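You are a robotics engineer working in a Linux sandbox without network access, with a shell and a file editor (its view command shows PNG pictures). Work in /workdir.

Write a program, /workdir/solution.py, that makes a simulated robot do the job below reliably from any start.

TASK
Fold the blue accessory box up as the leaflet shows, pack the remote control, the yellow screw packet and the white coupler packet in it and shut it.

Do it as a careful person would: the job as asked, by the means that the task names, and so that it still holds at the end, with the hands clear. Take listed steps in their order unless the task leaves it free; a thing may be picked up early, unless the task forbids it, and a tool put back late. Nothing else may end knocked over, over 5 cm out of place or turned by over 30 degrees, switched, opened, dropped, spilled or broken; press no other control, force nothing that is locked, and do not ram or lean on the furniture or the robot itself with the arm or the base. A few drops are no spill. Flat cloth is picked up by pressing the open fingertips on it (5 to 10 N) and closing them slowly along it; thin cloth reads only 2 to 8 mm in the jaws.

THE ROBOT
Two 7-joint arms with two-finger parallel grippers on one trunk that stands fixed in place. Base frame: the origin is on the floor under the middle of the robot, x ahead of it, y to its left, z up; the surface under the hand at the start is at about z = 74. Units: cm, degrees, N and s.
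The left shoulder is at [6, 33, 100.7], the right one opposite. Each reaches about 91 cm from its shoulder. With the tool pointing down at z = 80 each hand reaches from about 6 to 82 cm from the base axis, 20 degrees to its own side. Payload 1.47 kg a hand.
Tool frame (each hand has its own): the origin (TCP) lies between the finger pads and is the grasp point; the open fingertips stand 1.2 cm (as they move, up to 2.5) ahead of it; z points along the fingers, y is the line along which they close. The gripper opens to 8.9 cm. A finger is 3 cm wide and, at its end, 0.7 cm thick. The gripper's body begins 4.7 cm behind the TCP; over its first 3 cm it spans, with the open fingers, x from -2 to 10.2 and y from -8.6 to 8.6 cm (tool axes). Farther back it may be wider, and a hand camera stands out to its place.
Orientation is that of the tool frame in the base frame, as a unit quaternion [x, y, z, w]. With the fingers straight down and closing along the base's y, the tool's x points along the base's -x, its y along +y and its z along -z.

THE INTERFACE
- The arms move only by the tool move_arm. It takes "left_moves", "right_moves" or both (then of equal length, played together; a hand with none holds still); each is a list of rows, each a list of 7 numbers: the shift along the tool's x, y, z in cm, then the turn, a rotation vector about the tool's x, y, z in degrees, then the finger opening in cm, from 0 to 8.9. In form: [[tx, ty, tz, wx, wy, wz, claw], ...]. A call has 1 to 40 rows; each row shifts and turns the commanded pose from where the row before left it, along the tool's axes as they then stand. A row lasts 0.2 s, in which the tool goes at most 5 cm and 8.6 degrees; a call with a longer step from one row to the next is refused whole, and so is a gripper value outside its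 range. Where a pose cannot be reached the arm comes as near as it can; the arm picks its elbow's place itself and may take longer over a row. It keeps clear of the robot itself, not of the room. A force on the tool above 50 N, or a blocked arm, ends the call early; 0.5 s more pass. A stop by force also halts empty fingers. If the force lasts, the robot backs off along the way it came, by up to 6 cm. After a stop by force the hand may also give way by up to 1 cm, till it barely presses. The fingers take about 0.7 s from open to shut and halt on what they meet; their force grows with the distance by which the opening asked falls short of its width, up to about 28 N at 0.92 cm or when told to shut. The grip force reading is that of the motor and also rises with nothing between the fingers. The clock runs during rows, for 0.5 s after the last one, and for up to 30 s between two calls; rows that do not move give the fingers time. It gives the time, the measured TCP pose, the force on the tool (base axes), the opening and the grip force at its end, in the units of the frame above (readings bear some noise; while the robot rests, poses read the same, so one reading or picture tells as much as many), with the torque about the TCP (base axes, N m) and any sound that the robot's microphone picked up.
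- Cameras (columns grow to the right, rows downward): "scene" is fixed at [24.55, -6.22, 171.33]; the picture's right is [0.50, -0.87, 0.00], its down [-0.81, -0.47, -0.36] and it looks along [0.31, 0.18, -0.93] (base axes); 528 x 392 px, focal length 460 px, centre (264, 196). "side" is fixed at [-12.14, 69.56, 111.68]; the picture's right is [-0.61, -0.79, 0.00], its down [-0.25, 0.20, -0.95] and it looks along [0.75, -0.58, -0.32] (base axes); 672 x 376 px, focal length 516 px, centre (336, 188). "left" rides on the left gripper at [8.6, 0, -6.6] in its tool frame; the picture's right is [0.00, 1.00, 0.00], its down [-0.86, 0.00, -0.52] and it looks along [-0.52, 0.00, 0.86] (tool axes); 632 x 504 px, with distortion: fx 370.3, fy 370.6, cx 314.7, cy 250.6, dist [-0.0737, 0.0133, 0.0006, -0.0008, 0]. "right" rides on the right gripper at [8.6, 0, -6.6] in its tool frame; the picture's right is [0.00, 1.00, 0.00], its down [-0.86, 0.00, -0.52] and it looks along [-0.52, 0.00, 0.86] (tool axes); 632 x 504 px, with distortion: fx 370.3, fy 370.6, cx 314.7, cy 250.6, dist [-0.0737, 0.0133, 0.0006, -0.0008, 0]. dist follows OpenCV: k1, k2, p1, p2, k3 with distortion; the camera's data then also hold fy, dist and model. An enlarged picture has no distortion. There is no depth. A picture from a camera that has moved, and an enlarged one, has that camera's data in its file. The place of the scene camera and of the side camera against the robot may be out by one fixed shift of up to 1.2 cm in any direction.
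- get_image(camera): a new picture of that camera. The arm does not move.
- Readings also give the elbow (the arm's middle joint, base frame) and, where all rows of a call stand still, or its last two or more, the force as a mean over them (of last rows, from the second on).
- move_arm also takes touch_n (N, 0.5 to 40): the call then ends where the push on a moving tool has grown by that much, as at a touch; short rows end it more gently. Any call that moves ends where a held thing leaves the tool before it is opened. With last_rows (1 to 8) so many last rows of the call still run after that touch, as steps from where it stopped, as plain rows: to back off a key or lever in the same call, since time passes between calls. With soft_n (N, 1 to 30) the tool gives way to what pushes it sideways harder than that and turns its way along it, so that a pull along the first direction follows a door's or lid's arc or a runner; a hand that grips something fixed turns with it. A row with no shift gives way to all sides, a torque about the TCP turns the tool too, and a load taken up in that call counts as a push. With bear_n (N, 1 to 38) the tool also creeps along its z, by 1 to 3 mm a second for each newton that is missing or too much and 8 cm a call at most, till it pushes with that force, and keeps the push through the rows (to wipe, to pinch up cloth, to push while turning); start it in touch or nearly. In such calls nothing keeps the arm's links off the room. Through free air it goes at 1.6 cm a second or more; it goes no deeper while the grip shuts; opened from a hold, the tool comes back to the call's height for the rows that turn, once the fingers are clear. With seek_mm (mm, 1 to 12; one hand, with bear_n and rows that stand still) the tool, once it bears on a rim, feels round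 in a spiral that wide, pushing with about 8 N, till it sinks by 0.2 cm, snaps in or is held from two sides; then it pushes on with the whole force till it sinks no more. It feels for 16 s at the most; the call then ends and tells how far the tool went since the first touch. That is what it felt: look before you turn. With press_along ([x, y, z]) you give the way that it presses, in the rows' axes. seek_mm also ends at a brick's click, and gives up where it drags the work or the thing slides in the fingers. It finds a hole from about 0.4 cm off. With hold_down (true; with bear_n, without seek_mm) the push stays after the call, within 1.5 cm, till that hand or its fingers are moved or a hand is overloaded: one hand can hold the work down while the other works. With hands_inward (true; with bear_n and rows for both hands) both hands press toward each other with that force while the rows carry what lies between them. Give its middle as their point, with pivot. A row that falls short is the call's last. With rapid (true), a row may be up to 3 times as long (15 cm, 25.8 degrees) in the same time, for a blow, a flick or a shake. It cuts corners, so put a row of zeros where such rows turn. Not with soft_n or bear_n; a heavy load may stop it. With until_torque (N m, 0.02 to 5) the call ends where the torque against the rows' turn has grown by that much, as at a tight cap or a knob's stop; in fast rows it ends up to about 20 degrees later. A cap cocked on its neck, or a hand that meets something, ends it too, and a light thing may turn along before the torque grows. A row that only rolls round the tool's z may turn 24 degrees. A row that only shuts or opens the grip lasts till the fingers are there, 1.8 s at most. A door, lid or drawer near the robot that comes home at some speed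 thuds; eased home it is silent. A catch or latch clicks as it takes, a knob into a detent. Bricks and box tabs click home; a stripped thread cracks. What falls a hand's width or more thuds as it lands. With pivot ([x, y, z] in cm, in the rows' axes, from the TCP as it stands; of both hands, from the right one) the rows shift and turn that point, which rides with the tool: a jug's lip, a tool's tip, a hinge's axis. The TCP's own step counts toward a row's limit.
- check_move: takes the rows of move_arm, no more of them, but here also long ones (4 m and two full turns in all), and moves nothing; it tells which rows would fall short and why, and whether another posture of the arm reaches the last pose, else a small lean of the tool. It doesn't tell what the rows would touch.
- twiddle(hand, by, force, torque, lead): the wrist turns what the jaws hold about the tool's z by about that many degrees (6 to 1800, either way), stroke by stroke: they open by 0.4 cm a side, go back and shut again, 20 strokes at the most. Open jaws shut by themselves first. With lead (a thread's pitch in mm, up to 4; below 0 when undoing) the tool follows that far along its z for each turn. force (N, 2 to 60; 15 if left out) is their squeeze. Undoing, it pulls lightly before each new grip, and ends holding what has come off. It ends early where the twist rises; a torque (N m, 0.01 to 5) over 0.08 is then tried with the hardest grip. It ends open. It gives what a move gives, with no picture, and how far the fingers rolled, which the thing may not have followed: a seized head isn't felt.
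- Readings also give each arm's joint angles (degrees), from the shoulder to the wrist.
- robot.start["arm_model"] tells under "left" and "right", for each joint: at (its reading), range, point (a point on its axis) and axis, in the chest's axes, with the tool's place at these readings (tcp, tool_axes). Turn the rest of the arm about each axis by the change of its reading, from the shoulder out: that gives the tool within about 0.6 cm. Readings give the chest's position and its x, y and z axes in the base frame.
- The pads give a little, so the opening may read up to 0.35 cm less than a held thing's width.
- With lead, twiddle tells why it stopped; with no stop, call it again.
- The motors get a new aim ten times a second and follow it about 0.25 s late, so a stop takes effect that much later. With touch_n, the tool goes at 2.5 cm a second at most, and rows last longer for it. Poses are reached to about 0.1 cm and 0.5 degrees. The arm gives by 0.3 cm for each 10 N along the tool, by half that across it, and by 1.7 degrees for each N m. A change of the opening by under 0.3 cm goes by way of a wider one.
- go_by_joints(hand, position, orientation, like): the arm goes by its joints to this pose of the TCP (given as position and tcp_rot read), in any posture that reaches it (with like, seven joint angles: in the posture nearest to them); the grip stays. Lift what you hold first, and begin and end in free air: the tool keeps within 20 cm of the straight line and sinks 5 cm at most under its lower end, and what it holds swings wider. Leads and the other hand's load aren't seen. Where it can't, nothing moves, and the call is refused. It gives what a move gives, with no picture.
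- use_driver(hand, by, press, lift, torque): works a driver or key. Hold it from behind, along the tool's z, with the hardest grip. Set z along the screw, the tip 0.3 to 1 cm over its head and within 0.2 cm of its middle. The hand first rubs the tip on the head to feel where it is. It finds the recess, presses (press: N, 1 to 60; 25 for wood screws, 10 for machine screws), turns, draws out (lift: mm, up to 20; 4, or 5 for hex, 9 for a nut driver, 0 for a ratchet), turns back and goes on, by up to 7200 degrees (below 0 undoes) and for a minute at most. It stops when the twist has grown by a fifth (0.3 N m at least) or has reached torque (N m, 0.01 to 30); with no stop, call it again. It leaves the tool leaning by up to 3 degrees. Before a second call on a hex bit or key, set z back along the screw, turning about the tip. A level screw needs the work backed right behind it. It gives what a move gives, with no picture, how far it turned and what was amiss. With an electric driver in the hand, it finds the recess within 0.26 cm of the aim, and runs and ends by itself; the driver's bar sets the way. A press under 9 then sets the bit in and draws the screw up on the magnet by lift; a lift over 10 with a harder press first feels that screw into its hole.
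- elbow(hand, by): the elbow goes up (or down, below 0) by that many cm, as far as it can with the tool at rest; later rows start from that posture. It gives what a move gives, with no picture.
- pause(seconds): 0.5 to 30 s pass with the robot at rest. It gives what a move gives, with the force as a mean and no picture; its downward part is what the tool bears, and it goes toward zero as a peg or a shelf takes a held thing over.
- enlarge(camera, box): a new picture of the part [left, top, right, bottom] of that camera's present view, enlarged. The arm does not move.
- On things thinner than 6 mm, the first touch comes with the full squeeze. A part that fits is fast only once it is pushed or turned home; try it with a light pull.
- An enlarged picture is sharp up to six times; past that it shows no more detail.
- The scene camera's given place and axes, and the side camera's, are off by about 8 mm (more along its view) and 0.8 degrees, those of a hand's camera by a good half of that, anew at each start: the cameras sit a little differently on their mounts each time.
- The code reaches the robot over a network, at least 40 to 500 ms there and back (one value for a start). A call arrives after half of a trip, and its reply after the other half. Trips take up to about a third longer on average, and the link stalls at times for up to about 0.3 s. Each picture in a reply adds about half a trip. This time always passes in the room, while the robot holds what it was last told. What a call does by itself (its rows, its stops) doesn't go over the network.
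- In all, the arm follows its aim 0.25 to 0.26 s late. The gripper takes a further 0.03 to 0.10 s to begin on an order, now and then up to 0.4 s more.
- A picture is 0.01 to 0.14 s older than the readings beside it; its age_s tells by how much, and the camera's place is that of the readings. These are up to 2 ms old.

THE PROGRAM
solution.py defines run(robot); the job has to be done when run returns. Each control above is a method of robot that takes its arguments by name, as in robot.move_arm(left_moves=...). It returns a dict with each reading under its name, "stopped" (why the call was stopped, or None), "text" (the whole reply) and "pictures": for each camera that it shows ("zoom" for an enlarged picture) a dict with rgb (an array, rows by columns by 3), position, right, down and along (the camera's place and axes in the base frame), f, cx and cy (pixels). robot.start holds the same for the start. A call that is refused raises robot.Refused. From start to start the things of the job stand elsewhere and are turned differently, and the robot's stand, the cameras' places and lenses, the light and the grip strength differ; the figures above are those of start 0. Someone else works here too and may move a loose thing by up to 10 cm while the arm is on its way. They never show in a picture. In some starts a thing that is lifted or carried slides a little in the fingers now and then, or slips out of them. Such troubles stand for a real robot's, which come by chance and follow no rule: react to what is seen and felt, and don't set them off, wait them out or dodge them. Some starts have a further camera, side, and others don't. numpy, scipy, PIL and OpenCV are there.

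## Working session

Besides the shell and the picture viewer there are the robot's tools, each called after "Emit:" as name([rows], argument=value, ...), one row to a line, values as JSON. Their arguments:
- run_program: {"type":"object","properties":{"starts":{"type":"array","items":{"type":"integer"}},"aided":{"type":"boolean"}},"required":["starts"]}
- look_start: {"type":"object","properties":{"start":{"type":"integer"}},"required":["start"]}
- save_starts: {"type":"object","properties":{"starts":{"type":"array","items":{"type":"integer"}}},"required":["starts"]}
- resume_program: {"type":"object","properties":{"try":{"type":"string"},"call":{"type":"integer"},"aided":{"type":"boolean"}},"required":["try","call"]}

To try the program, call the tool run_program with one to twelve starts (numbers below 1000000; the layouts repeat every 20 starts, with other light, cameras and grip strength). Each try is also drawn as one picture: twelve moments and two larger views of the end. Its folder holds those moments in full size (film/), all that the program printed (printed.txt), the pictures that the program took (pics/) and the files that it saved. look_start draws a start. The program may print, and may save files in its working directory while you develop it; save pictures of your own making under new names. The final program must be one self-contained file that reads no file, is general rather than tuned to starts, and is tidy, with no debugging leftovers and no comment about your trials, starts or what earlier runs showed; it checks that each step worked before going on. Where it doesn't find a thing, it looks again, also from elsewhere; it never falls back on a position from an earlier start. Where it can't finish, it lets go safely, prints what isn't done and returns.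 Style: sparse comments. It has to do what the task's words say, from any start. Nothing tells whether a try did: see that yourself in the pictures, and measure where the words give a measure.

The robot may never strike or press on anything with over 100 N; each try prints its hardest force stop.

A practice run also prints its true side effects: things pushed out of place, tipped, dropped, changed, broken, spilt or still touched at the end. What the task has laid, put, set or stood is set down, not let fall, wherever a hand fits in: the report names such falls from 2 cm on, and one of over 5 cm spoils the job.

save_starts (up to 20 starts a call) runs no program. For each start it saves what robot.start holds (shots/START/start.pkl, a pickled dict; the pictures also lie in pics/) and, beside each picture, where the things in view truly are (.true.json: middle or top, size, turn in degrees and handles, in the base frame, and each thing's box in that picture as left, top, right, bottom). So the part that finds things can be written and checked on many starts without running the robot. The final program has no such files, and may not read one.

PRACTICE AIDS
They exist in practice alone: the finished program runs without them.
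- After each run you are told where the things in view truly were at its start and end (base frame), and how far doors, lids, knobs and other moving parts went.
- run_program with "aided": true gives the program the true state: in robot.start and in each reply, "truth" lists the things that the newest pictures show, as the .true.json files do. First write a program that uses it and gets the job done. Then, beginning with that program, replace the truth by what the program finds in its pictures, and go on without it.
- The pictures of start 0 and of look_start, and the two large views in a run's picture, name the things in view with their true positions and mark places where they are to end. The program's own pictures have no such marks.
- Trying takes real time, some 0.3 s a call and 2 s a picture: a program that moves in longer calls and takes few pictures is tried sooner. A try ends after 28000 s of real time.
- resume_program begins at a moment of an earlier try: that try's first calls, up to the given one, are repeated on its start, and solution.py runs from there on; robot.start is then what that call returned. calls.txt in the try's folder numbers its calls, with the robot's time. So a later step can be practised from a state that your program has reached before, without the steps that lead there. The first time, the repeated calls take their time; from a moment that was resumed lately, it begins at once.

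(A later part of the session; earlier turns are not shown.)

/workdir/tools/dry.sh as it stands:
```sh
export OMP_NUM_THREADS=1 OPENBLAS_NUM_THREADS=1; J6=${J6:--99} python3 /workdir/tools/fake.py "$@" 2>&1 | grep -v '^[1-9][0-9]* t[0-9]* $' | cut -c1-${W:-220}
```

Emit:
run_program(starts=[1,3,4,6,8,10,11,13], aided=true)

```text
start 1: the program ran to its end; ended at 668 s after 292 calls; force stops 0; side effects: none; picture: runs/049_start1/film.png
truly, at the start (base frame, cm): blue accessory box middle [41.1, 15.6, 74.1], turned -85.0 degrees; remote control middle [71.6, -8.5, 75.8], turned -171.0 degrees; blue accessory box inside top [41.5, 15.7, 74.3], turned -85.0 degrees; yellow screw packet middle [64.3, -9.7, 75.8], turned -171.0 degrees; white coupler packet middle [56.8, -10.8, 75.8], turned -171.0 degrees; red t-shirt middle [42.0, -37.0, 77.3]; blue accessory box left outer wall middle [40.0, 29.1, 74.1], turned to 0.0 degrees (shut 90.0, open 0.0); blue accessory box back wall middle [50.9, 16.4, 74.1], turned to -0.0 degrees (shut 90.0, open 0.0); blue accessory box right inner wall middle [42.8, -5.7, 74.1], turned to 0.0 degrees (shut 90.0, open 0.0); blue accessory box front wall middle [31.3, 14.9, 74.1], turned to 0.0 degrees (shut 90.0, open 0.0); blue accessory box left back ear middle [49.8, 28.6, 74.1], turned to 0.0 degrees (shut 90.0, open 0.0); blue accessory box left wall top middle [39.7, 33.1, 74.1], turned to 0.0 degrees (shut 90.0, open 0.0); blue accessory box left front ear middle [30.5, 27.1, 74.1], turned to -0.0 degrees (shut 90.0, open 0.0); grey washing basket middle [43.0, -37.6, 76.0], turned -90.0 degrees; blue accessory box right wall top middle [42.5, -1.8, 74.1], turned to 0.0 degrees (shut 90.0, open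 0.0); blue accessory box left inner wall middle [39.4, 37.0, 74.1], turned to 0.0 degrees (shut 90.0, open 0.0)
truly, at the end (base frame, cm): blue accessory box middle [41.9, 13.6, 74.1], turned -89.0 degrees; remote control middle [42.2, 13.8, 75.1], turned 92.0 degrees; blue accessory box inside top [42.3, 13.6, 74.3], turned -89.0 degrees; yellow screw packet middle [41.6, 19.2, 75.1], turned 91.0 degrees; white coupler packet middle [41.9, 7.8, 75.1], turned 93.0 degrees; red t-shirt middle [42.0, -37.0, 77.3]; grey washing basket middle [43.0, -37.6, 76.0], turned -90.0 degrees; blue accessory box left wall top middle [41.6, 23.1, 81.5], turned to 90.2 degrees (shut 90.0, open 0.0); blue accessory box left lid wing middle [41.6, 22.4, 78.9], turned to 89.1 degrees (shut 90.0, open 0.0); blue accessory box left outer wall middle [41.6, 23.5, 77.8], turned to 89.6 degrees (shut 90.0, open 0.0); blue accessory box left front ear middle [38.0, 23.0, 77.9], turned to 89.5 degrees (shut 90.0, open 0.0); blue accessory box left inner wall middle [41.6, 22.8, 77.9], turned to 89.2 degrees (shut 90.0, open 0.0); blue accessory box left back ear middle [44.9, 23.2, 77.6], turned to 89.6 degrees (shut 90.0, open 0.0); blue accessory box lid middle [41.9, 13.6, 81.7], turned to 86.9 degrees (shut 90.0, open 0.0); blue accessory box right wall top middle [42.1, 4.1, 81.5], turned to 84.1 degrees (shut 90.0, open 0.0); blue accessory box tuck flap middle [35.9, 13.5, 78.6], turned to 92.1 degrees (shut 90.0, open 0.0)
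truly, parts that move: blue accessory box left outer wall turns from 90 (shut) to 0 (open) degrees: 0 at the start, -1.3 to 90.3 on the way, 89.6 at the end; blue accessory box back wall turns from 90 (shut) to 0 (open) degrees: -0 at the start, -0.1 to 136.6 on the way, 91 at the end; blue accessory box right inner wall turns from 90 (shut) to 0 (open) degrees: 0 at the start, 0 to 110.4 on the way, 95.4 at the end; blue accessory box front wall turns from 90 (shut) to 0 (open) degrees: 0 at the start, -25.4 to 135.2 on the way, 85.8 at the end; blue accessory box left back ear turns from 90 (shut) to 0 (open) degrees: 0 at the start, -0.2 to 152.9 on the way, 89.6 at the end; blue accessory box left wall top turns from 90 (shut) to 0 (open) degrees: 0 at the start, 0 to 98.5 on the way, 90.2 at the end; blue accessory box left front ear turns from 90 (shut) to 0 (open) degrees: -0 at the start, -1.2 to 150 on the way, 89.5 at the end; blue accessory box right wall top turns from 90 (shut) to 0 (open) degrees: 0 at the start, 0 to 99.3 on the way, 84.1 at the end
[290] lid felt: r[-3.6  0.   8. ] F[-0.  0.  1.] g0.03 l=87 tf=92 box[-0.  -0.1 -0.9]
t 667.6 real 1359

start 3: the program ran to its end; ended at 606 s after 263 calls; force stops 1, the hardest at 50 N; side effects: none; picture: runs/049_start3/film.png
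truly, at the start (base frame, cm): blue accessory box middle [34.6, 18.3, 74.1], turned -74.0 degrees; remote control middle [68.5, -3.4, 75.8], turned 178.0 degrees; blue accessory box inside top [35.0, 18.4, 74.3], turned -74.0 degrees; yellow screw packet middle [61.1, -3.2, 75.8], turned 178.0 degrees; white coupler packet middle [53.6, -3.0, 75.8], turned 178.0 degrees; blue accessory box left back ear middle [40.7, 32.7, 74.1], turned to 0.0 degrees (shut 90.0, open 0.0); blue accessory box left outer wall middle [31.0, 31.3, 74.1], turned to 0.0 degrees (shut 90.0, open 0.0); blue accessory box back wall middle [44.1, 20.9, 74.1], turned to -0.0 degrees (shut 90.0, open 0.0); blue accessory box left wall top middle [30.0, 35.1, 74.1], turned to 0.0 degrees (shut 90.0, open 0.0); blue accessory box left inner wall middle [28.9, 38.9, 74.1], turned to 0.0 degrees (shut 90.0, open 0.0); red t-shirt middle [37.0, -32.0, 77.3]; blue accessory box left front ear middle [22.1, 27.5, 74.1], turned to -0.0 degrees (shut 90.0, open 0.0); blue accessory box left lid wing middle [50.3, 34.5, 74.1], turned to 0.0 degrees (shut 90.0, open 0.0); blue accessory box front wall middle [25.2, 15.7, 74.1], turned to 0.0 degrees (shut 90.0, open 0.0); blue accessory box lid middle [53.4, 23.5, 74.1], turned to -0.0 degrees (shut 90.0, open 0.0); grey washing basket middle [38.0, -32.6, 76.0], turned -90.0 degrees
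truly, at the end (base frame, cm): blue accessory box middle [45.2, 22.4, 74.1], turned -102.0 degrees; remote control middle [68.5, -3.4, 75.8], turned 178.0 degrees; blue accessory box inside top [45.6, 22.3, 74.3], turned -102.0 degrees; yellow screw packet middle [40.1, 6.2, 74.8], turned 83.0 degrees; white coupler packet middle [53.6, -3.0, 75.8], turned 178.0 degrees; red t-shirt middle [37.0, -31.9, 77.3]; blue accessory box left lid wing middle [54.9, 32.0, 87.4], turned to -0.3 degrees (shut 90.0, open 0.0); blue accessory box left wall top middle [47.2, 31.7, 81.5], turned to 83.9 degrees (shut 90.0, open 0.0); grey washing basket middle [38.0, -32.5, 76.0], turned -90.0 degrees; blue accessory box left front ear middle [43.7, 32.5, 77.8], turned to 89.5 degrees (shut 90.0, open 0.0); blue accessory box left outer wall middle [47.2, 32.1, 77.8], turned to 89.6 degrees (shut 90.0, open 0.0); blue accessory box tuck flap middle [53.3, 20.7, 96.6], turned to 0.1 degrees (shut 90.0, open 0.0); blue accessory box left inner wall middle [47.1, 31.4, 77.9], turned to 95.5 degrees (shut 90.0, open 0.0); blue accessory box left back ear middle [50.8, 30.9, 77.9], turned to 89.5 degrees (shut 90.0, open 0.0); blue accessory box lid middle [52.4, 20.9, 87.4], turned to -0.4 degrees (shut 90.0, open 0.0); blue accessory box front wall middle [39.0, 23.7, 77.8], turned to 88.0 degrees (shut 90.0, open 0.0)
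truly, parts that move: blue accessory box left back ear turns from 90 (shut) to 0 (open) degrees: 0 at the start, -0.1 to 154.2 on the way, 89.5 at the end; blue accessory box left outer wall turns from 90 (shut) to 0 (open) degrees: 0 at the start, -1 to 90.3 on the way, 89.6 at the end; blue accessory box back wall turns from 90 (shut) to 0 (open) degrees: -0 at the start, -0.1 to 136.2 on the way, 84.6 at the end; blue accessory box left wall top turns from 90 (shut) to 0 (open) degrees: 0 at the start, 0 to 87.9 on the way, 83.9 at the end; blue accessory box left inner wall turns from 90 (shut) to 0 (open) degrees: 0 at the start, 0 to 109.4 on the way, 95.5 at the end; blue accessory box left front ear turns from 90 (shut) to 0 (open) degrees: -0 at the start, -1.9 to 147.8 on the way, 89.5 at the end; blue accessory box left lid wing turns from 90 (shut) to 0 (open) degrees: 0 at the start, -0.3 to 0.3 on the way, -0.3 at the end; blue accessory box front wall turns from 90 (shut) to 0 (open) degrees: 0 at the start, -24.4 to 135.8 on the way, 88 at the end
GIVEUP the yellow screw packet could not be picked up
t 606.1 real 1201

start 4: the program ran to its end; ended at 158 s after 100 calls; force stops 0; side effects: none; picture: runs/049_start4/film.png
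truly, at the start (base frame, cm): blue accessory box middle [35.6, 15.0, 74.1], turned -90.0 degrees; remote control middle [56.0, -8.4, 75.8], turned -90.0 degrees; blue accessory box inside top [36.0, 15.0, 74.3], turned -90.0 degrees; yellow screw packet middle [56.0, -15.8, 75.8], turned -90.0 degrees; white coupler packet middle [56.0, -23.3, 75.8], turned -90.0 degrees; blue accessory box left lid wing middle [55.1, 26.4, 74.1], turned to 0.0 degrees (shut 90.0, open 0.0); blue accessory box tuck flap middle [64.3, 14.9, 74.1], turned to -0.0 degrees (shut 90.0, open 0.0); blue accessory box lid middle [55.1, 14.9, 74.1], turned to -0.0 degrees (shut 90.0, open 0.0); blue accessory box left back ear middle [45.4, 27.2, 74.1], turned to 0.0 degrees (shut 90.0, open 0.0); box leaflet middle [82.3, 10.3, 87.3], turned -90.0 degrees; blue accessory box back wall middle [45.4, 15.0, 74.1], turned to -0.0 degrees (shut 90.0, open 0.0); blue accessory box right lid wing middle [55.0, 3.5, 74.1], turned to 0.0 degrees (shut 90.0, open 0.0); blue accessory box left outer wall middle [35.7, 28.5, 74.1], turned to 0.0 degrees (shut 90.0, open 0.0); blue accessory box right back ear middle [45.2, 2.7, 74.1], turned to 0.0 degrees (shut 90.0, open 0.0); blue accessory box left wall top middle [35.7, 32.5, 74.1], turned to 0.0 degrees (shut 90.0, open 0.0); red t-shirt middle [37.0, -42.0, 77.3]
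truly, at the end (base frame, cm): blue accessory box middle [35.6, 14.9, 74.1], turned -90.0 degrees; remote control middle [56.0, -8.4, 75.8], turned -90.0 degrees; blue accessory box inside top [36.0, 14.9, 74.3], turned -90.0 degrees; yellow screw packet middle [56.0, -15.8, 75.8], turned -90.0 degrees; white coupler packet middle [56.0, -23.3, 75.8], turned -90.0 degrees; red t-shirt middle [37.0, -42.0, 77.3]; blue accessory box left inner wall middle [35.7, 36.3, 74.2], turned to -0.0 degrees (shut 90.0, open 0.0); grey washing basket middle [38.0, -42.6, 76.0], turned -90.0 degrees; blue accessory box left wall top middle [35.7, 32.4, 74.2], turned to -0.0 degrees (shut 90.0, open 0.0); blue accessory box left outer wall middle [35.7, 28.4, 74.2], turned to 0.0 degrees (shut 90.0, open 0.0); goods board middle [55.0, -15.8, 74.5], turned -90.0 degrees; blue accessory box left back ear middle [45.3, 27.1, 74.2], turned to 0.0 degrees (shut 90.0, open 0.0); blue accessory box left front ear middle [26.0, 27.2, 74.2], turned to 0.0 degrees (shut 90.0, open 0.0); teal t-shirt middle [62.4, 55.1, 77.2]; blue accessory box right inner wall middle [35.5, -6.5, 74.2], turned to -0.0 degrees (shut 90.0, open 0.0); blue accessory box left lid wing middle [55.1, 26.3, 74.2], turned to 0.0 degrees (shut 90.0, open 0.0)
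truly, parts that move: blue accessory box left lid wing turns from 90 (shut) to 0 (open) degrees: 0 at the start, 0 to 0 on the way, 0 at the end; blue accessory box tuck flap turns from 90 (shut) to 0 (open) degrees: -0 at the start, -0 to -0 on the way, -0 at the end; blue accessory box lid turns from 90 (shut) to 0 (open) degrees: -0 at the start, -0 to -0 on the way, -0 at the end; blue accessory box left back ear turns from 90 (shut) to 0 (open) degrees: 0 at the start, 0 to 0 on the way, 0 at the end; blue accessory box back wall turns from 90 (shut) to 0 (open) degrees: -0 at the start, -0 to -0 on the way, 0 at the end; blue accessory box right lid wing turns from 90 (shut) to 0 (open) degrees: 0 at the start, 0 to 0 on the way, 0 at the end; blue accessory box left outer wall turns from 90 (shut) to 0 (open) degrees: 0 at the start, 0 to 0 on the way, 0 at the end; blue accessory box right back ear turns from 90 (shut) to 0 (open) degrees: 0 at the start, 0 to 0 on the way, 0 at the end
GIVEUP the front wall did not come up
t 158.2 real 288

start 6: the program ran to its end; ended at 310 s after 125 calls; force stops 0; side effects: goods board was pushed out of place; picture: runs/049_start6/film.png
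truly, at the start (base frame, cm): blue accessory box middle [47.3, 22.7, 74.1], turned -74.0 degrees; remote control middle [73.4, 7.6, 75.8], turned -85.0 degrees; blue accessory box inside top [47.7, 22.9, 74.3], turned -74.0 degrees; yellow screw packet middle [74.0, 0.2, 75.8], turned -85.0 degrees; white coupler packet middle [74.6, -7.2, 75.8], turned -85.0 degrees; red t-shirt middle [52.0, -27.0, 77.3]; grey washing basket middle [53.0, -27.6, 76.0], turned -90.0 degrees; blue accessory box right inner wall middle [53.3, 2.2, 74.1], turned to 0.0 degrees (shut 90.0, open 0.0); blue accessory box left front ear middle [34.6, 31.8, 74.1], turned to -0.0 degrees (shut 90.0, open 0.0); blue accessory box front wall middle [37.9, 20.0, 74.1], turned to 0.0 degrees (shut 90.0, open 0.0); blue accessory box right wall top middle [52.2, 6.0, 74.1], turned to 0.0 degrees (shut 90.0, open 0.0); blue accessory box right front ear middle [41.4, 8.3, 74.1], turned to -0.0 degrees (shut 90.0, open 0.0); blue accessory box left outer wall middle [43.5, 35.7, 74.1], turned to 0.0 degrees (shut 90.0, open 0.0); blue accessory box left wall top middle [42.4, 39.5, 74.1], turned to 0.0 degrees (shut 90.0, open 0.0); blue accessory box right outer wall middle [51.1, 9.8, 74.1], turned to 0.0 degrees (shut 90.0, open 0.0); blue accessory box left inner wall middle [41.3, 43.3, 74.1], turned to 0.0 degrees (shut 90.0, open 0.0)
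truly, at the end (base frame, cm): blue accessory box middle [44.2, 22.0, 75.9], turned -74.0 degrees; remote control middle [80.6, 7.4, 75.8], turned -97.0 degrees; blue accessory box inside top [44.6, 22.1, 75.9], turned -74.0 degrees; yellow screw packet middle [79.7, 0.1, 75.8], turned -98.0 degrees; white coupler packet middle [78.4, -7.3, 75.8], turned -99.0 degrees; blue accessory box left front ear middle [34.2, 31.9, 81.0], turned to -0.0 degrees (shut 90.0, open 0.0); blue accessory box left inner wall middle [38.1, 42.6, 75.9], turned to -0.0 degrees (shut 90.0, open 0.0); blue accessory box left wall top middle [39.2, 38.8, 75.9], turned to -0.0 degrees (shut 90.0, open 0.0); red t-shirt middle [52.0, -27.0, 77.3]; blue accessory box left outer wall middle [40.4, 35.0, 75.9], turned to 0.0 degrees (shut 90.0, open 0.0); grey washing basket middle [53.0, -27.6, 76.0], turned -90.0 degrees; blue accessory box left back ear middle [49.7, 36.5, 74.2], turned to 0.4 degrees (shut 90.0, open 0.0); blue accessory box front wall middle [37.6, 20.1, 81.1], turned to 59.3 degrees (shut 90.0, open 0.0); blue accessory box left lid wing middle [59.4, 38.4, 74.2], turned to 0.5 degrees (shut 90.0, open 0.0); blue accessory box back wall middle [53.4, 24.7, 74.2], turned to 16.5 degrees (shut 90.0, open 0.0); blue accessory box lid middle [62.6, 27.5, 74.2], turned to -0.6 degrees (shut 90.0, open 0.0)
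truly, parts that move: blue accessory box right inner wall turns from 90 (shut) to 0 (open) degrees: 0 at the start, -2 to 0 on the way, -0.3 at the end; blue accessory box left front ear turns from 90 (shut) to 0 (open) degrees: -0 at the start, -0 to -0 on the way, -0 at the end; blue accessory box front wall turns from 90 (shut) to 0 (open) degrees: 0 at the start, 0 to 115.7 on the way, 59.3 at the end; blue accessory box right wall top turns from 90 (shut) to 0 (open) degrees: 0 at the start, -2 to 0.7 on the way, -0.2 at the end; blue accessory box right front ear turns from 90 (shut) to 0 (open) degrees: -0 at the start, -4.5 to 0.1 on the way, -0.3 at the end; blue accessory box left outer wall turns from 90 (shut) to 0 (open) degrees: 0 at the start, -0.1 to 0.6 on the way, 0 at the end; blue accessory box left wall top turns from 90 (shut) to 0 (open) degrees: 0 at the start, 0 to 0 on the way, -0 at the end; blue accessory box right outer wall turns from 90 (shut) to 0 (open) degrees: 0 at the start, -10.7 to 2 on the way, 0.2 at the end
   >> 123 right hand short: row 5 (row 5: the arm is stretched; short by 0.5 cm and 0.0 degrees)
t 310.2 real 677

start 8: the program ran to its end; ended at 703 s after 305 calls; force stops 0; side effects: none; picture: runs/049_start8/film.png
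truly, at the start (base frame, cm): blue accessory box middle [48.3, 26.6, 74.1], turned -94.0 degrees; remote control middle [66.0, 1.6, 75.8], turned -90.0 degrees; blue accessory box inside top [48.7, 26.6, 74.3], turned -94.0 degrees; yellow screw packet middle [66.0, -5.8, 75.8], turned -90.0 degrees; white coupler packet middle [66.0, -13.3, 75.8], turned -90.0 degrees; blue accessory box front wall middle [38.6, 27.2, 74.1], turned to 0.0 degrees (shut 90.0, open 0.0); blue accessory box left front ear middle [39.4, 39.5, 74.1], turned to -0.0 degrees (shut 90.0, open 0.0); blue accessory box left outer wall middle [49.2, 40.1, 74.1], turned to 0.0 degrees (shut 90.0, open 0.0); blue accessory box back wall middle [58.1, 26.0, 74.1], turned to -0.0 degrees (shut 90.0, open 0.0); blue accessory box left wall top middle [49.4, 44.0, 74.1], turned to 0.0 degrees (shut 90.0, open 0.0); blue accessory box right front ear middle [37.9, 15.0, 74.1], turned to -0.0 degrees (shut 90.0, open 0.0); blue accessory box right outer wall middle [47.4, 13.1, 74.1], turned to 0.0 degrees (shut 90.0, open 0.0); blue accessory box left back ear middle [58.7, 38.2, 74.1], turned to 0.0 degrees (shut 90.0, open 0.0); blue accessory box left inner wall middle [49.7, 48.0, 74.1], turned to 0.0 degrees (shut 90.0, open 0.0); blue accessory box right back ear middle [57.2, 13.7, 74.1], turned to 0.0 degrees (shut 90.0, open 0.0); blue accessory box right wall top middle [47.2, 9.1, 74.1], turned to 0.0 degrees (shut 90.0, open 0.0)
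truly, at the end (base frame, cm): blue accessory box middle [41.7, 14.3, 74.1], turned -93.0 degrees; remote control middle [41.9, 14.5, 75.1], turned -93.0 degrees; blue accessory box inside top [42.1, 14.3, 74.3], turned -93.0 degrees; yellow screw packet middle [42.3, 19.9, 75.1], turned -95.0 degrees; white coupler packet middle [41.3, 9.0, 75.1], turned -91.0 degrees; red t-shirt middle [47.0, -32.0, 77.3]; grey washing basket middle [48.0, -32.6, 76.0], turned -90.0 degrees; blue accessory box left wall top middle [42.1, 23.8, 81.5], turned to 82.4 degrees (shut 90.0, open 0.0); blue accessory box left front ear middle [38.3, 23.9, 77.9], turned to 89.5 degrees (shut 90.0, open 0.0); blue accessory box left outer wall middle [42.1, 24.1, 77.8], turned to 89.7 degrees (shut 90.0, open 0.0); blue accessory box left lid wing middle [42.0, 23.0, 78.8], turned to 89.2 degrees (shut 90.0, open 0.0); blue accessory box left inner wall middle [42.1, 23.4, 77.9], turned to 97.0 degrees (shut 90.0, open 0.0); blue accessory box left back ear middle [45.4, 23.6, 77.6], turned to 89.6 degrees (shut 90.0, open 0.0); blue accessory box lid middle [41.7, 14.3, 81.5], turned to 88.2 degrees (shut 90.0, open 0.0); blue accessory box tuck flap middle [35.7, 14.5, 78.3], turned to 90.9 degrees (shut 90.0, open 0.0); blue accessory box front wall middle [35.2, 14.6, 77.8], turned to 84.3 degrees (shut 90.0, open 0.0)
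truly, parts that move: blue accessory box front wall turns from 90 (shut) to 0 (open) degrees: 0 at the start, -25.6 to 135.4 on the way, 84.3 at the end; blue accessory box left front ear turns from 90 (shut) to 0 (open) degrees: -0 at the start, -1.4 to 150.1 on the way, 89.5 at the end; blue accessory box left outer wall turns from 90 (shut) to 0 (open) degrees: 0 at the start, -1.5 to 90 on the way, 89.7 at the end; blue accessory box back wall turns from 90 (shut) to 0 (open) degrees: -0 at the start, -0.1 to 136.7 on the way, 91 at the end; blue accessory box left wall top turns from 90 (shut) to 0 (open) degrees: 0 at the start, 0 to 98.7 on the way, 82.4 at the end; blue accessory box right front ear turns from 90 (shut) to 0 (open) degrees: -0 at the start, -1.4 to 170 on the way, 89.7 at the end; blue accessory box right outer wall turns from 90 (shut) to 0 (open) degrees: 0 at the start, -0.7 to 90.3 on the way, 89.7 at the end; blue accessory box left back ear turns from 90 (shut) to 0 (open) degrees: 0 at the start, -0.2 to 153.3 on the way, 89.6 at the end
[303] lid felt: r[-3.9 -0.1  7.7] F[-0.  0.  1.] g0.00 l=88 tf=91
t 702.6 real 1401

start 10: the program ran to its end; ended at 739 s after 321 calls; force stops 0; side effects: none; picture: runs/049_start10/film.png
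truly, at the start (base frame, cm): blue accessory box middle [36.5, 18.9, 74.1], turned -80.0 degrees; remote control middle [56.0, -3.4, 75.8], turned -90.0 degrees; blue accessory box inside top [36.8, 19.0, 74.3], turned -80.0 degrees; yellow screw packet middle [56.0, -10.8, 75.8], turned -90.0 degrees; white coupler packet middle [56.0, -18.3, 75.8], turned -90.0 degrees; blue accessory box back wall middle [46.1, 20.7, 74.1], turned to -0.0 degrees (shut 90.0, open 0.0); blue accessory box right back ear middle [48.2, 8.6, 74.1], turned to 0.0 degrees (shut 90.0, open 0.0); blue accessory box right outer wall middle [38.9, 5.7, 74.1], turned to 0.0 degrees (shut 90.0, open 0.0); blue accessory box lid middle [55.6, 22.4, 74.1], turned to -0.0 degrees (shut 90.0, open 0.0); blue accessory box left back ear middle [43.8, 32.7, 74.1], turned to 0.0 degrees (shut 90.0, open 0.0); blue accessory box front wall middle [26.8, 17.2, 74.1], turned to 0.0 degrees (shut 90.0, open 0.0); blue accessory box right lid wing middle [57.6, 11.2, 74.1], turned to 0.0 degrees (shut 90.0, open 0.0); blue accessory box right wall top middle [39.6, 1.7, 74.1], turned to 0.0 degrees (shut 90.0, open 0.0); blue accessory box left outer wall middle [34.0, 32.2, 74.1], turned to 0.0 degrees (shut 90.0, open 0.0); blue accessory box right front ear middle [29.1, 5.1, 74.1], turned to -0.0 degrees (shut 90.0, open 0.0); blue accessory box left lid wing middle [53.5, 33.7, 74.1], turned to 0.0 degrees (shut 90.0, open 0.0)
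truly, at the end (base frame, cm): blue accessory box middle [39.7, 14.2, 74.1], turned -91.0 degrees; remote control middle [39.9, 14.4, 75.1], turned -91.0 degrees; blue accessory box inside top [40.1, 14.2, 74.3], turned -91.0 degrees; yellow screw packet middle [39.7, 19.8, 75.1], turned -92.0 degrees; white coupler packet middle [39.7, 9.1, 75.1], turned -89.0 degrees; red t-shirt middle [37.0, -37.0, 77.3]; grey washing basket middle [38.0, -37.6, 76.0], turned -90.0 degrees; blue accessory box left wall top middle [39.9, 23.7, 81.5], turned to 89.1 degrees (shut 90.0, open 0.0); blue accessory box left outer wall middle [40.0, 24.0, 77.8], turned to 89.6 degrees (shut 90.0, open 0.0); blue accessory box left lid wing middle [39.9, 22.9, 78.8], turned to 89.2 degrees (shut 90.0, open 0.0); blue accessory box left front ear middle [36.2, 23.8, 77.9], turned to 89.5 degrees (shut 90.0, open 0.0); blue accessory box left inner wall middle [39.9, 23.3, 77.9], turned to 90.3 degrees (shut 90.0, open 0.0); blue accessory box left back ear middle [43.3, 23.6, 77.6], turned to 89.6 degrees (shut 90.0, open 0.0); goods board middle [55.0, -10.8, 74.5], turned -90.0 degrees; teal t-shirt middle [62.4, 60.1, 77.2]; blue accessory box lid middle [39.8, 14.2, 81.5], turned to 88.1 degrees (shut 90.0, open 0.0)
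truly, parts that move: blue accessory box back wall turns from 90 (shut) to 0 (open) degrees: -0 at the start, -0.1 to 136.5 on the way, 91 at the end; blue accessory box right back ear turns from 90 (shut) to 0 (open) degrees: 0 at the start, 0 to 157.1 on the way, 89.6 at the end; blue accessory box right outer wall turns from 90 (shut) to 0 (open) degrees: 0 at the start, -1.3 to 90.3 on the way, 89.7 at the end; blue accessory box lid turns from 90 (shut) to 0 (open) degrees: -0 at the start, -6.3 to 88.1 on the way, 88.1 at the end; blue accessory box left back ear turns from 90 (shut) to 0 (open) degrees: 0 at the start, -0.2 to 153.9 on the way, 89.6 at the end; blue accessory box front wall turns from 90 (shut) to 0 (open) degrees: 0 at the start, -24.8 to 135.8 on the way, 85 at the end; blue accessory box right lid wing turns from 90 (shut) to 0 (open) degrees: 0 at the start, 0 to 165.6 on the way, 89.8 at the end; blue accessory box right wall top turns from 90 (shut) to 0 (open) degrees: 0 at the start, -0.9 to 99.9 on the way, 81.2 at the end
[319] lid felt: r[-3.7  0.   7.8] F[ 0. -0.  1.] g0.01 l=88 tf=91
t 739.0 real 1447

start 11: the program ran to its end; ended at 690 s after 305 calls; force stops 0; side effects: none; picture: runs/049_start11/film.png
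truly, at the start (base frame, cm): blue accessory box middle [47.9, 16.6, 74.1], turned -85.0 degrees; remote control middle [66.0, -8.4, 75.8], turned -90.0 degrees; blue accessory box inside top [48.3, 16.7, 74.3], turned -85.0 degrees; yellow screw packet middle [66.0, -15.8, 75.8], turned -90.0 degrees; white coupler packet middle [66.0, -23.3, 75.8], turned -90.0 degrees; blue accessory box front wall middle [38.2, 15.7, 74.1], turned to 0.0 degrees (shut 90.0, open 0.0); blue accessory box right front ear middle [39.4, 3.5, 74.1], turned to -0.0 degrees (shut 90.0, open 0.0); blue accessory box left front ear middle [37.1, 28.0, 74.1], turned to -0.0 degrees (shut 90.0, open 0.0); blue accessory box right outer wall middle [49.1, 3.2, 74.1], turned to 0.0 degrees (shut 90.0, open 0.0); blue accessory box left outer wall middle [46.7, 30.1, 74.1], turned to 0.0 degrees (shut 90.0, open 0.0); blue accessory box back wall middle [57.7, 17.5, 74.1], turned to -0.0 degrees (shut 90.0, open 0.0); blue accessory box right wall top middle [49.5, -0.8, 74.1], turned to 0.0 degrees (shut 90.0, open 0.0); blue accessory box left wall top middle [46.3, 34.0, 74.1], turned to 0.0 degrees (shut 90.0, open 0.0); blue accessory box right back ear middle [58.6, 5.3, 74.1], turned to 0.0 degrees (shut 90.0, open 0.0); blue accessory box left back ear middle [56.4, 29.7, 74.1], turned to 0.0 degrees (shut 90.0, open 0.0); blue accessory box right inner wall middle [49.9, -4.7, 74.1], turned to 0.0 degrees (shut 90.0, open 0.0)
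truly, at the end (base frame, cm): blue accessory box middle [44.6, 14.4, 74.1], turned -87.0 degrees; remote control middle [44.9, 14.4, 75.1], turned -88.0 degrees; blue accessory box inside top [45.0, 14.4, 74.3], turned -87.0 degrees; yellow screw packet middle [45.9, 19.7, 75.1], turned -91.0 degrees; white coupler packet middle [46.1, 8.6, 75.1], turned -86.0 degrees; red t-shirt middle [47.0, -42.0, 77.3]; blue accessory box left wall top middle [44.1, 23.9, 81.5], turned to 87.2 degrees (shut 90.0, open 0.0); grey washing basket middle [48.0, -42.6, 76.0], turned -90.0 degrees; blue accessory box left lid wing middle [44.0, 23.1, 79.1], turned to 90.5 degrees (shut 90.0, open 0.0); blue accessory box left front ear middle [40.7, 23.7, 77.7], turned to 89.5 degrees (shut 90.0, open 0.0); blue accessory box left outer wall middle [44.1, 24.2, 77.8], turned to 89.6 degrees (shut 90.0, open 0.0); blue accessory box left inner wall middle [44.1, 23.5, 77.9], turned to 92.3 degrees (shut 90.0, open 0.0); blue accessory box left back ear middle [47.4, 24.1, 77.6], turned to 89.6 degrees (shut 90.0, open 0.0); blue accessory box lid middle [44.6, 14.4, 81.8], turned to 85.5 degrees (shut 90.0, open 0.0); blue accessory box right lid wing middle [45.3, 3.2, 82.9], turned to -24.2 degrees (shut 90.0, open 0.0); blue accessory box tuck flap middle [38.7, 14.1, 78.9], turned to 93.9 degrees (shut 90.0, open 0.0)
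truly, parts that move: blue accessory box front wall turns from 90 (shut) to 0 (open) degrees: 0 at the start, -25.7 to 135.2 on the way, 89.3 at the end; blue accessory box right front ear turns from 90 (shut) to 0 (open) degrees: -0 at the start, -1.2 to 167.7 on the way, 89.5 at the end; blue accessory box left front ear turns from 90 (shut) to 0 (open) degrees: -0 at the start, -1.2 to 147.7 on the way, 89.5 at the end; blue accessory box right outer wall turns from 90 (shut) to 0 (open) degrees: 0 at the start, -0.7 to 90.3 on the way, 89.7 at the end; blue accessory box left outer wall turns from 90 (shut) to 0 (open) degrees: 0 at the start, -1.5 to 90.3 on the way, 89.6 at the end; blue accessory box back wall turns from 90 (shut) to 0 (open) degrees: -0 at the start, -0.1 to 136.7 on the way, 91 at the end; blue accessory box right wall top turns from 90 (shut) to 0 (open) degrees: 0 at the start, 0 to 98.1 on the way, 94.8 at the end; blue accessory box left wall top turns from 90 (shut) to 0 (open) degrees: 0 at the start, 0 to 98.3 on the way, 87.2 at the end
[303] lid felt: r[-3.7  0.   7.6] F[-0.  0.  1.] g0.00 
t 689.7 real 1434

start 13: the program ran to its end; ended at 828 s after 342 calls; force stops 0; side effects: none; picture: runs/049_start13/film.png
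truly, at the start (base frame, cm): blue accessory box middle [47.6, 11.8, 74.1], turned -99.0 degrees; remote control middle [66.0, -13.4, 75.8], turned -90.0 degrees; blue accessory box inside top [48.0, 11.7, 74.3], turned -99.0 degrees; yellow screw packet middle [66.0, -20.8, 75.8], turned -90.0 degrees; white coupler packet middle [66.0, -28.3, 75.8], turned -90.0 degrees; blue accessory box front wall middle [38.0, 13.3, 74.1], turned to 0.0 degrees (shut 90.0, open 0.0); blue accessory box left front ear middle [40.0, 25.4, 74.1], turned to -0.0 degrees (shut 90.0, open 0.0); blue accessory box left outer wall middle [49.8, 25.1, 74.1], turned to 0.0 degrees (shut 90.0, open 0.0); blue accessory box back wall middle [57.3, 10.2, 74.1], turned to -0.0 degrees (shut 90.0, open 0.0); blue accessory box right front ear middle [36.2, 1.2, 74.1], turned to -0.0 degrees (shut 90.0, open 0.0); blue accessory box left wall top middle [50.4, 29.1, 74.1], turned to 0.0 degrees (shut 90.0, open 0.0); blue accessory box right outer wall middle [45.5, -1.5, 74.1], turned to 0.0 degrees (shut 90.0, open 0.0); blue accessory box left back ear middle [59.1, 22.4, 74.1], turned to 0.0 degrees (shut 90.0, open 0.0); blue accessory box right inner wall middle [44.3, -9.3, 74.1], turned to 0.0 degrees (shut 90.0, open 0.0); blue accessory box left inner wall middle [51.0, 32.9, 74.1], turned to 0.0 degrees (shut 90.0, open 0.0); blue accessory box right back ear middle [55.2, -1.8, 74.1], turned to 0.0 degrees (shut 90.0, open 0.0)
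truly, at the end (base frame, cm): blue accessory box middle [42.3, 13.9, 74.1], turned -89.0 degrees; remote control middle [42.7, 14.1, 75.1], turned -89.0 degrees; blue accessory box inside top [42.7, 13.9, 74.3], turned -89.0 degrees; yellow screw packet middle [42.6, 19.9, 75.1], turned -91.0 degrees; white coupler packet middle [42.6, 8.4, 75.1], turned -88.0 degrees; blue accessory box left wall top middle [42.2, 23.4, 81.5], turned to 86.8 degrees (shut 90.0, open 0.0); red t-shirt middle [47.0, -47.0, 77.3]; blue accessory box left front ear middle [38.4, 23.3, 77.9], turned to 89.6 degrees (shut 90.0, open 0.0); blue accessory box left outer wall middle [42.2, 23.7, 77.8], turned to 89.6 degrees (shut 90.0, open 0.0); blue accessory box left lid wing middle [42.2, 22.6, 78.8], turned to 89.2 degrees (shut 90.0, open 0.0); grey washing basket middle [48.0, -47.6, 76.0], turned -90.0 degrees; blue accessory box left inner wall middle [42.2, 23.0, 77.9], turned to 92.6 degrees (shut 90.0, open 0.0); blue accessory box left back ear middle [45.5, 23.4, 77.6], turned to 89.6 degrees (shut 90.0, open 0.0); blue accessory box lid middle [42.3, 13.9, 81.5], turned to 88.5 degrees (shut 90.0, open 0.0); goods board middle [65.0, -20.8, 74.5], turned -90.0 degrees; blue accessory box right wall top middle [42.4, 4.4, 81.5], turned to 79.7 degrees (shut 90.0, open 0.0)
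truly, parts that move: blue accessory box front wall turns from 90 (shut) to 0 (open) degrees: 0 at the start, -25.4 to 135.4 on the way, 84.1 at the end; blue accessory box left front ear turns from 90 (shut) to 0 (open) degrees: -0 at the start, -1.4 to 153.7 on the way, 89.6 at the end; blue accessory box left outer wall turns from 90 (shut) to 0 (open) degrees: 0 at the start, -1.1 to 90.3 on the way, 89.6 at the end; blue accessory box back wall turns from 90 (shut) to 0 (open) degrees: -0 at the start, -0.1 to 136.5 on the way, 91 at the end; blue accessory box right front ear turns from 90 (shut) to 0 (open) degrees: -0 at the start, -1.4 to 166.6 on the way, 89.6 at the end; blue accessory box left wall top turns from 90 (shut) to 0 (open) degrees: 0 at the start, 0 to 97.2 on the way, 86.8 at the end; blue accessory box right outer wall turns from 90 (shut) to 0 (open) degrees: 0 at the start, -0.9 to 90.4 on the way, 89.7 at the end; blue accessory box left back ear turns from 90 (shut) to 0 (open) degrees: 0 at the start, -0.4 to 153.4 on the way, 89.6 at the end
[340] lid felt: r[-3.6 -0.   7.7] F[0. 0. 1.] g0.00 l=88 tf=91
t 827.7 real 1527
```

```bash
cd /workdir && echo ==4; cut -c1-170 runs/049_start4/dbg.txt | head -24; echo ==6; cut -c1-200 runs/049_start6/dbg.txt | head -60
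```

```text
==4
[17] survey: [35.6 14.9 -0.5] sh[0.9 0.9 0.8 0.9 0.8] e[-0.03 -0.06 -0.54]
[18] goods: yel e[-0.3 -0.1  0.  -0.5] whi e[-0.3 -0.   0.  -0.5] rem e[-0.1 -0.1  0.  -0.5]
[20] look: [35.6 14.9 -0.5] sh[0.7] e[-0.02 -0.07 -0.54]
[25] look: [35.6 14.9 -0.5] sh[0.7 0.9] e[-0.11 -0.1  -0.53]
[29] pried: r[-11.3  -7.    4.9] F[0. 1. 0.] g0.00 
[32] look: [35.6 14.9 -0.5] sh[0.7 0.7] e[-0.11 -0.09 -0.52] fw=-0.2/0
   >> 33 stopped in row 3 (left hand): the held thing left the tool
[36] look: [35.6 14.9 -0.5] sh[0.7 0.6] e[-0.09 -0.09 -0.54] fw=-0.9/0
[39] look: [35.6 14.9 -0.5] sh[0.7] e[-0.09 -0.09 -0.54]
[44] look: [35.6 14.9 -0.5] sh[0.7 0.9] e[-0.08 -0.11 -0.52]
[48] pried: r[-11.2  -7.1   4.7] F[-0. -0.  0.] g0.00 
[51] look: [35.6 14.9 -0.5] sh[0.7 0.6] e[-0.09 -0.11 -0.51] fw=-0.4/0
   >> 52 stopped in row 3 (left hand): the held thing left the tool
[55] look: [35.6 14.9 -0.5] sh[0.7 0.7] e[-0.07 -0.11 -0.53] fw=-0.6/0
[58] look: [35.6 14.9 -0.5] sh[0.7] e[-0.07 -0.1  -0.54]
[63] look: [35.6 14.9 -0.5] sh[0.7 0.9] e[-0.06 -0.13 -0.51]
[67] pried: r[-11.1  -7.    4.8] F[ 0. -0.  0.] g0.00 
[70] look: [35.6 14.9 -0.5] sh[0.8 0.6] e[-0.06 -0.03 -0.49] fw=-0.5/0
   >> 71 stopped in row 3 (left hand): the held thing left the tool
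[74] look: [35.6 14.8 -0.5] sh[0.7 0.6] e[-0.01 -0.06 -0.5 ] fw=-1.1/0
[77] look: [35.6 14.8 -0.5] sh[0.7] e[-0.01 -0.05 -0.51]
[82] look: [35.6 14.8 -0.5] sh[0.7 0.9] e[-0.1  -0.08 -0.47]
[86] pried: r[-11.   -7.    4.6] F[ 0. -0. -1.] g0.00 
[89] look: [35.6 14.8 -0.5] sh[0.8 0.7] e[-0.1  -0.09 -0.46] fw=0.1/0
==6
[17] survey: [47.3 22.8 16.3] sh[0.9 0.9 1.  0.9 1. ] e[-0.04  0.09  0.27]
[18] goods: yel e[-0.1  0.1  0.  -0.5] whi e[-0.1  0.1  0.  -0.5] rem e[-0.1  0.1  0.  -0.5]
[20] look: [47.3 22.8 16.3] sh[0.7] e[-0.05  0.09  0.29]
[25] look: [47.3 22.8 16.3] sh[0.7 1. ] e[-0.07  0.07  0.32]
[29] pried: r[-11.8  -7.    5.1] F[-11.  -6.   9.] g0.00 fw=50 box[0.2 0.  0.7]
[32] look: [47.5 22.8 16.8] sh[0.7 0.5] e[-0.    0.01 -0.2 ] fw=22.2/22
[34] front over: r[-4.7 -6.9  4.8] F[-4.  0. -0.] g0.00 fw=116
   >> 36 stopped in row 3 (left hand): the held thing left the tool
[39] look: [47.5 22.8 16.8] sh[0.7 0.7] e[-0.01 -0.02 -0.19] fw=59.7/59
[44] look: [47.5 22.8 16.8] sh[0.8 0.7] e[-0.02 -0.03 -0.18]
[46] pinched: l[-5.9  2.7  3.9] F[ 1. -1.  7.] g0.30 25N fw=89
   >> 55 right hand short: row 3 (row 3: the arm is stretched; short by 2.2 cm and 0.0 degrees)
[59] back 97: l[ 8.1  3.  13.2] F[-5.  1.  1.] g0.33 25N fw=54 row=-5 bw=43 box[11.   3.4 -1.8]
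[60] back 97: l[8.2 3.  9.2] F[-2.  1.  1.] g0.33 24N fw=74 row=-2 bw=26 box[12.5  3.7 -1.8]
[61] back 97: l[8.3 3.  5.9] F[-2. -0.  2.] g0.33 24N fw=90 bw=18 box[13.   4.  -0.8]
[62] back 97: l[8.4 3.  3.8] F[-4.  1.  9.] g0.33 25N fw=100 box[13.2  4.1 -0.8]
[63] back free: l[8.4 3.  3.8] F[-6.  2. 16.] g0.33 25N  box[13.2  4.1 -0.8]
[65] back 112: l[11.8  3.   3.7] F[-4. -0. 11.] g0.33 25N fw=105 box[16.1  4.9 -0.8]
[66] back over: l[16.3  3.1 11.4] F[-2.  0.  0.] g0.33 25N fw=74 bw=41 row=2 box[18.9  6.   0.2]
[74] look: [43.  21.7 16.8] sh[0.7 0.3 0.7] e[-0.01 -0.   -0.21] bw=17.7/17
   >> 76 right hand short: row 2 (row 2: joint 4 at its end (1 is at the shoulder); short by 3.7 cm and 0.0 degrees)
   >> 77 right hand short: row 5 (row 5: the arm is stretched; short by 3.3 cm and 0.0 degrees)
[81] back 97: l[ 8.3  2.8 11.6] F[-0.  0. -1.] g0.30 26N fw=64 bw=31 box[12.2  3.7  0.2]
[82] back 97: l[8.3 2.8 7.2] F[-0. -0.  1.] g0.30 25N fw=83 bw=18 box[13.1  3.9  0.2]
[83] back 97: l[8.3 2.8 3.8] F[-0. -0.  1.] g0.30 25N fw=99 box[13.3  4.   0.2]
[84] back 97: l[8.3 2.8 3.7] F[-3.  2. 16.] g0.30 25N  box[13.3  4.   0.2]
   >> 85 right hand short: row 7 (row 7: the arm is stretched; short by 1.1 cm and 0.0 degrees)
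[85] back free: l[8.3 2.8 3.7] F[-4.  3. 15.] g0.30 25N  box[13.3  4.   0.2]
[87] back 112: l[11.6  2.8  3.7] F[-8.  1. 15.] g0.34 25N fw=105 box[16.   4.8  0.2]
[88] back over: l[16.4  2.9 11.6] F[-4.  1.  2.] g0.34 25N fw=72 rwt=-2 bw=42 box[18.9  5.7 -0.8]
[97] look: [43.1 21.7 17. ] sh[0.7 0.3 0.6 0.7] e[-0.02 -0.   -0.05] bw=18.7/17
   >> 100 right hand short: row 3 (row 3: the arm is stretched; short by 3.1 cm and 0.0 degrees)
[104] back 97: l[ 8.1  2.9 12.4] F[-3.  1.  0.] g0.31 25N fw=59 row=-5 bw=36 box[11.5  3.5 -1. ]
[105] back 97: l[8.2 2.8 7.8] F[-0.  0.  0.] g0.28 25N fw=80 row=0 bw=19 box[12.8  3.9  0. ]
[106] back 97: l[8.1 2.8 4.3] F[-0. -0.  1.] g0.28 25N fw=97 box[13.1  4.   0. ]
[107] back 97: l[8.2 2.8 3.7] F[-4.  2. 16.] g0.28 25N fw=100 box[13.1  4.   0. ]
[108] back free: l[8.2 2.8 3.7] F[-4.  1. 17.] g0.28 24N  box[13.1  4.   0. ]
[110] back 112: l[11.7  2.8  3.7] F[-5. -0. 13.] g0.28 25N fw=105 bw=18 box[16.2  4.9  0. ]
[111] back over: l[16.2  3.  11.4] F[-3.  1.  2.] g0.32 26N fw=72 bw=42 box[18.6  5.8 -1. ]
[119] look: [43.1 21.7 17. ] sh[0.7 0.3 0.7] e[ 0.05  0.07 -0.04] bw=18.1/17
GIVEUP the back wall did not come up
   >> 123 right hand short: row 5 (row 5: the arm is stretched; short by 0.5 cm and 0.0 degrees)
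t 310.2 real 677
```

View /workdir/runs/049_start6/film.png

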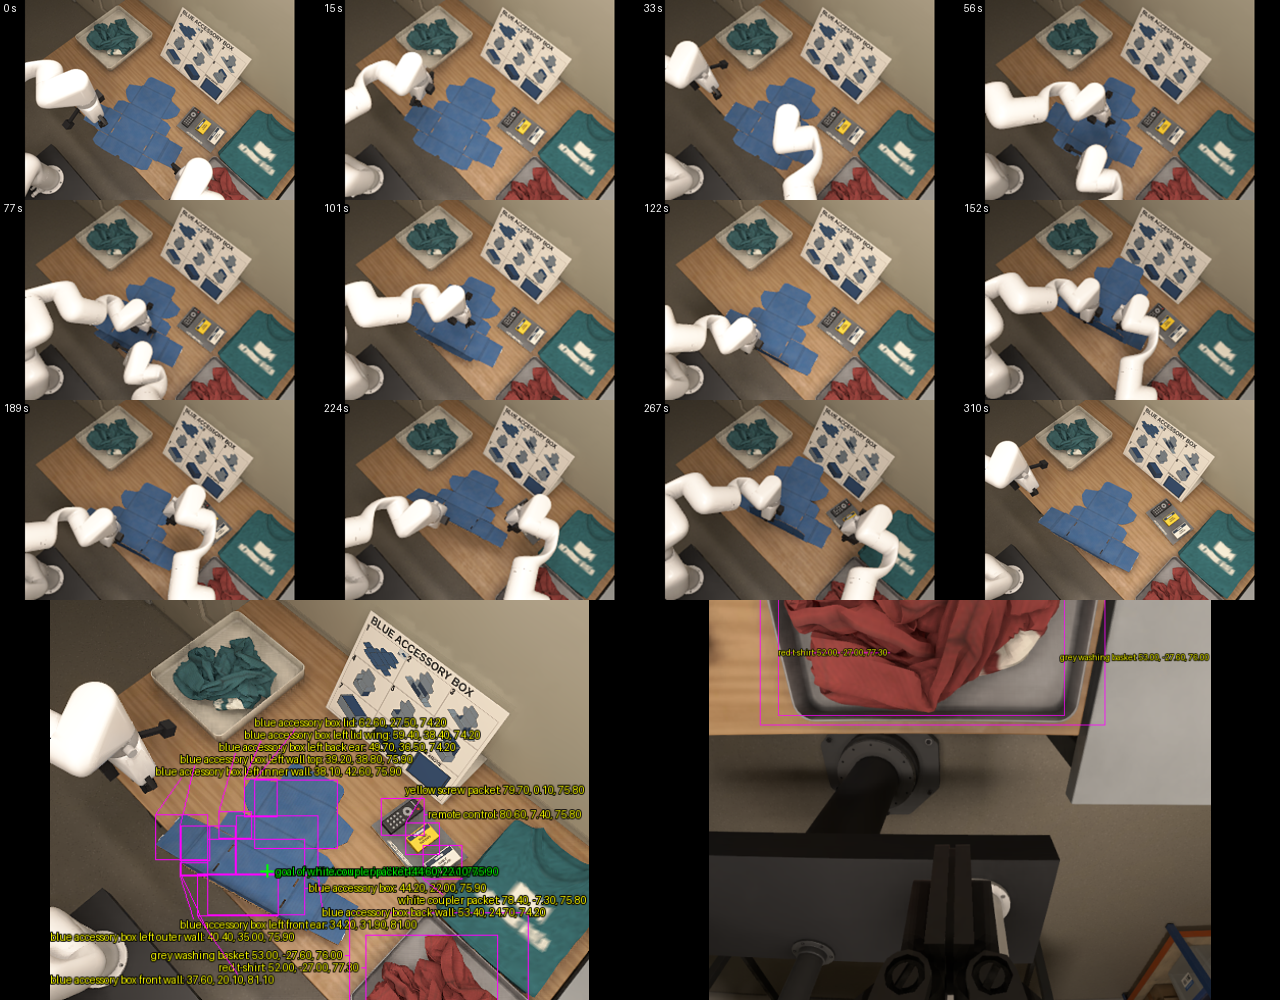

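```bash
cd /workdir && cat tools/log.py | head -30; python tools/log.py 049_start4 25 30 | cut -c1-200; python tools/log.py 049_start4 45 48 | cut -c1-200; echo; python tools/log.py 049_start10 25 30 | cut -c1-200;  sh tools/dry.sh 6 7; RAW=1 COLS=2 python tools/rv.py 049_start4 25
```

```text
# log.py RUNDIR from to : calls with pose, force and (if logged) truth changes
import pickle,sys,numpy as np
np.set_printoptions(precision=1,suppress=True,linewidth=220)
L=pickle.load(open(f'/workdir/runs/{sys.argv[1]}/log.pkl','rb')); mem={}
for e in L[1:]:
    k,kw,o,n=e[:4]; T=e[4] if len(e)>4 else {}
    ch={a:b for a,b in T.items() if np.abs(np.array(b)-mem.get(a,0)).max()>(0.9 if np.ndim(b)==0 else 0.15)}; mem.update(ch)
    if int(sys.argv[2])<=n<=int(sys.argv[3]):
        hs=[h for h in('left','right') if h+'_moves' in kw or kw.get('hand')==h]
        print(n,'t%.0f'%o['t'],k[:4],'bear%s'%kw['bear_n'] if 'bear_n' in kw else '',*[f"{h[0]}{'*%d'%len(kw.get(h+'_moves',[])) if h in hs else ''}{np.array(o[h+'_position'])} F{np.array(o[h+'_ft_force']).round()} g{o[h+'_finger_gap']:.1f}" for h in('left','right') if h in hs or len(sys.argv)>4],(o['stopped'] or '')[:60],*[f'{a}={np.round(b,1) if np.ndim(b) else round(b)}' for a,b in ch.items()])
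26 t54 move  r*6[20.7  7.3 77.2] F[-0. -0. -0.] g0.0 
27 t56 move bear4 r*9[20.7  7.4 75.7] F[-1.  0.  0.] g0.0 
28 t58 move  r*6[20.8  7.3 75.8] F[-15.  -1.   2.] g0.0 
29 t61 move  r*14[24.2  7.4 81.2] F[0. 0. 0.] g0.0 
30 t63 move  r*6[20.4  7.4 79.7] F[ 0.  0. -1.] g0.0 
45 t78 move  r*6[20.8  7.4 77.1] F[ 1. -1. -0.] g0.0 
46 t81 move bear4 r*9[20.8  7.4 75.7] F[-1. -1.  3.] g0.0 
47 t82 move  r*6[20.8  7.4 75.7] F[-17.  -3.   9.] g0.0 
48 t86 move  r*14[24.3  7.3 81.1] F[-0. -0.  0.] g0.0 

26 t57 move  r*6[23.2  8.6 77.1] F[0. 0. 0.] g0.0 
27 t60 move bear4 r*9[23.3  8.6 76.8] F[-0. -2.  5.] g0.0 
28 t62 move  r*6[24.   8.8 76.7] F[-7. -3.  7.] g0.0 
29 t65 move  r*14[26.4  9.2 81.7] F[-13.  -8.  10.] g0.0  blu=[36.5 18.9 74.1 11.   0. ] fw=44
30 t67 move  r*7[23.1  8.7 79.3] F[ 1.  0. -0.] g0.0  fw=18
6 t620 back_wall:733 rJ4=16; back_wall:733 rjump26; back_wall:733 rsw-166; back_wall:743 rJ4=-3; back_wall:743 rsw-165; park:504 rJ4=-3; park:504 rsw-173; park:504 rcam low -8.7; park:504 rjump273
7 t614 back_wall:733 rJ4=11; back_wall:733 rjump37; back_wall:733 rsw-168
```

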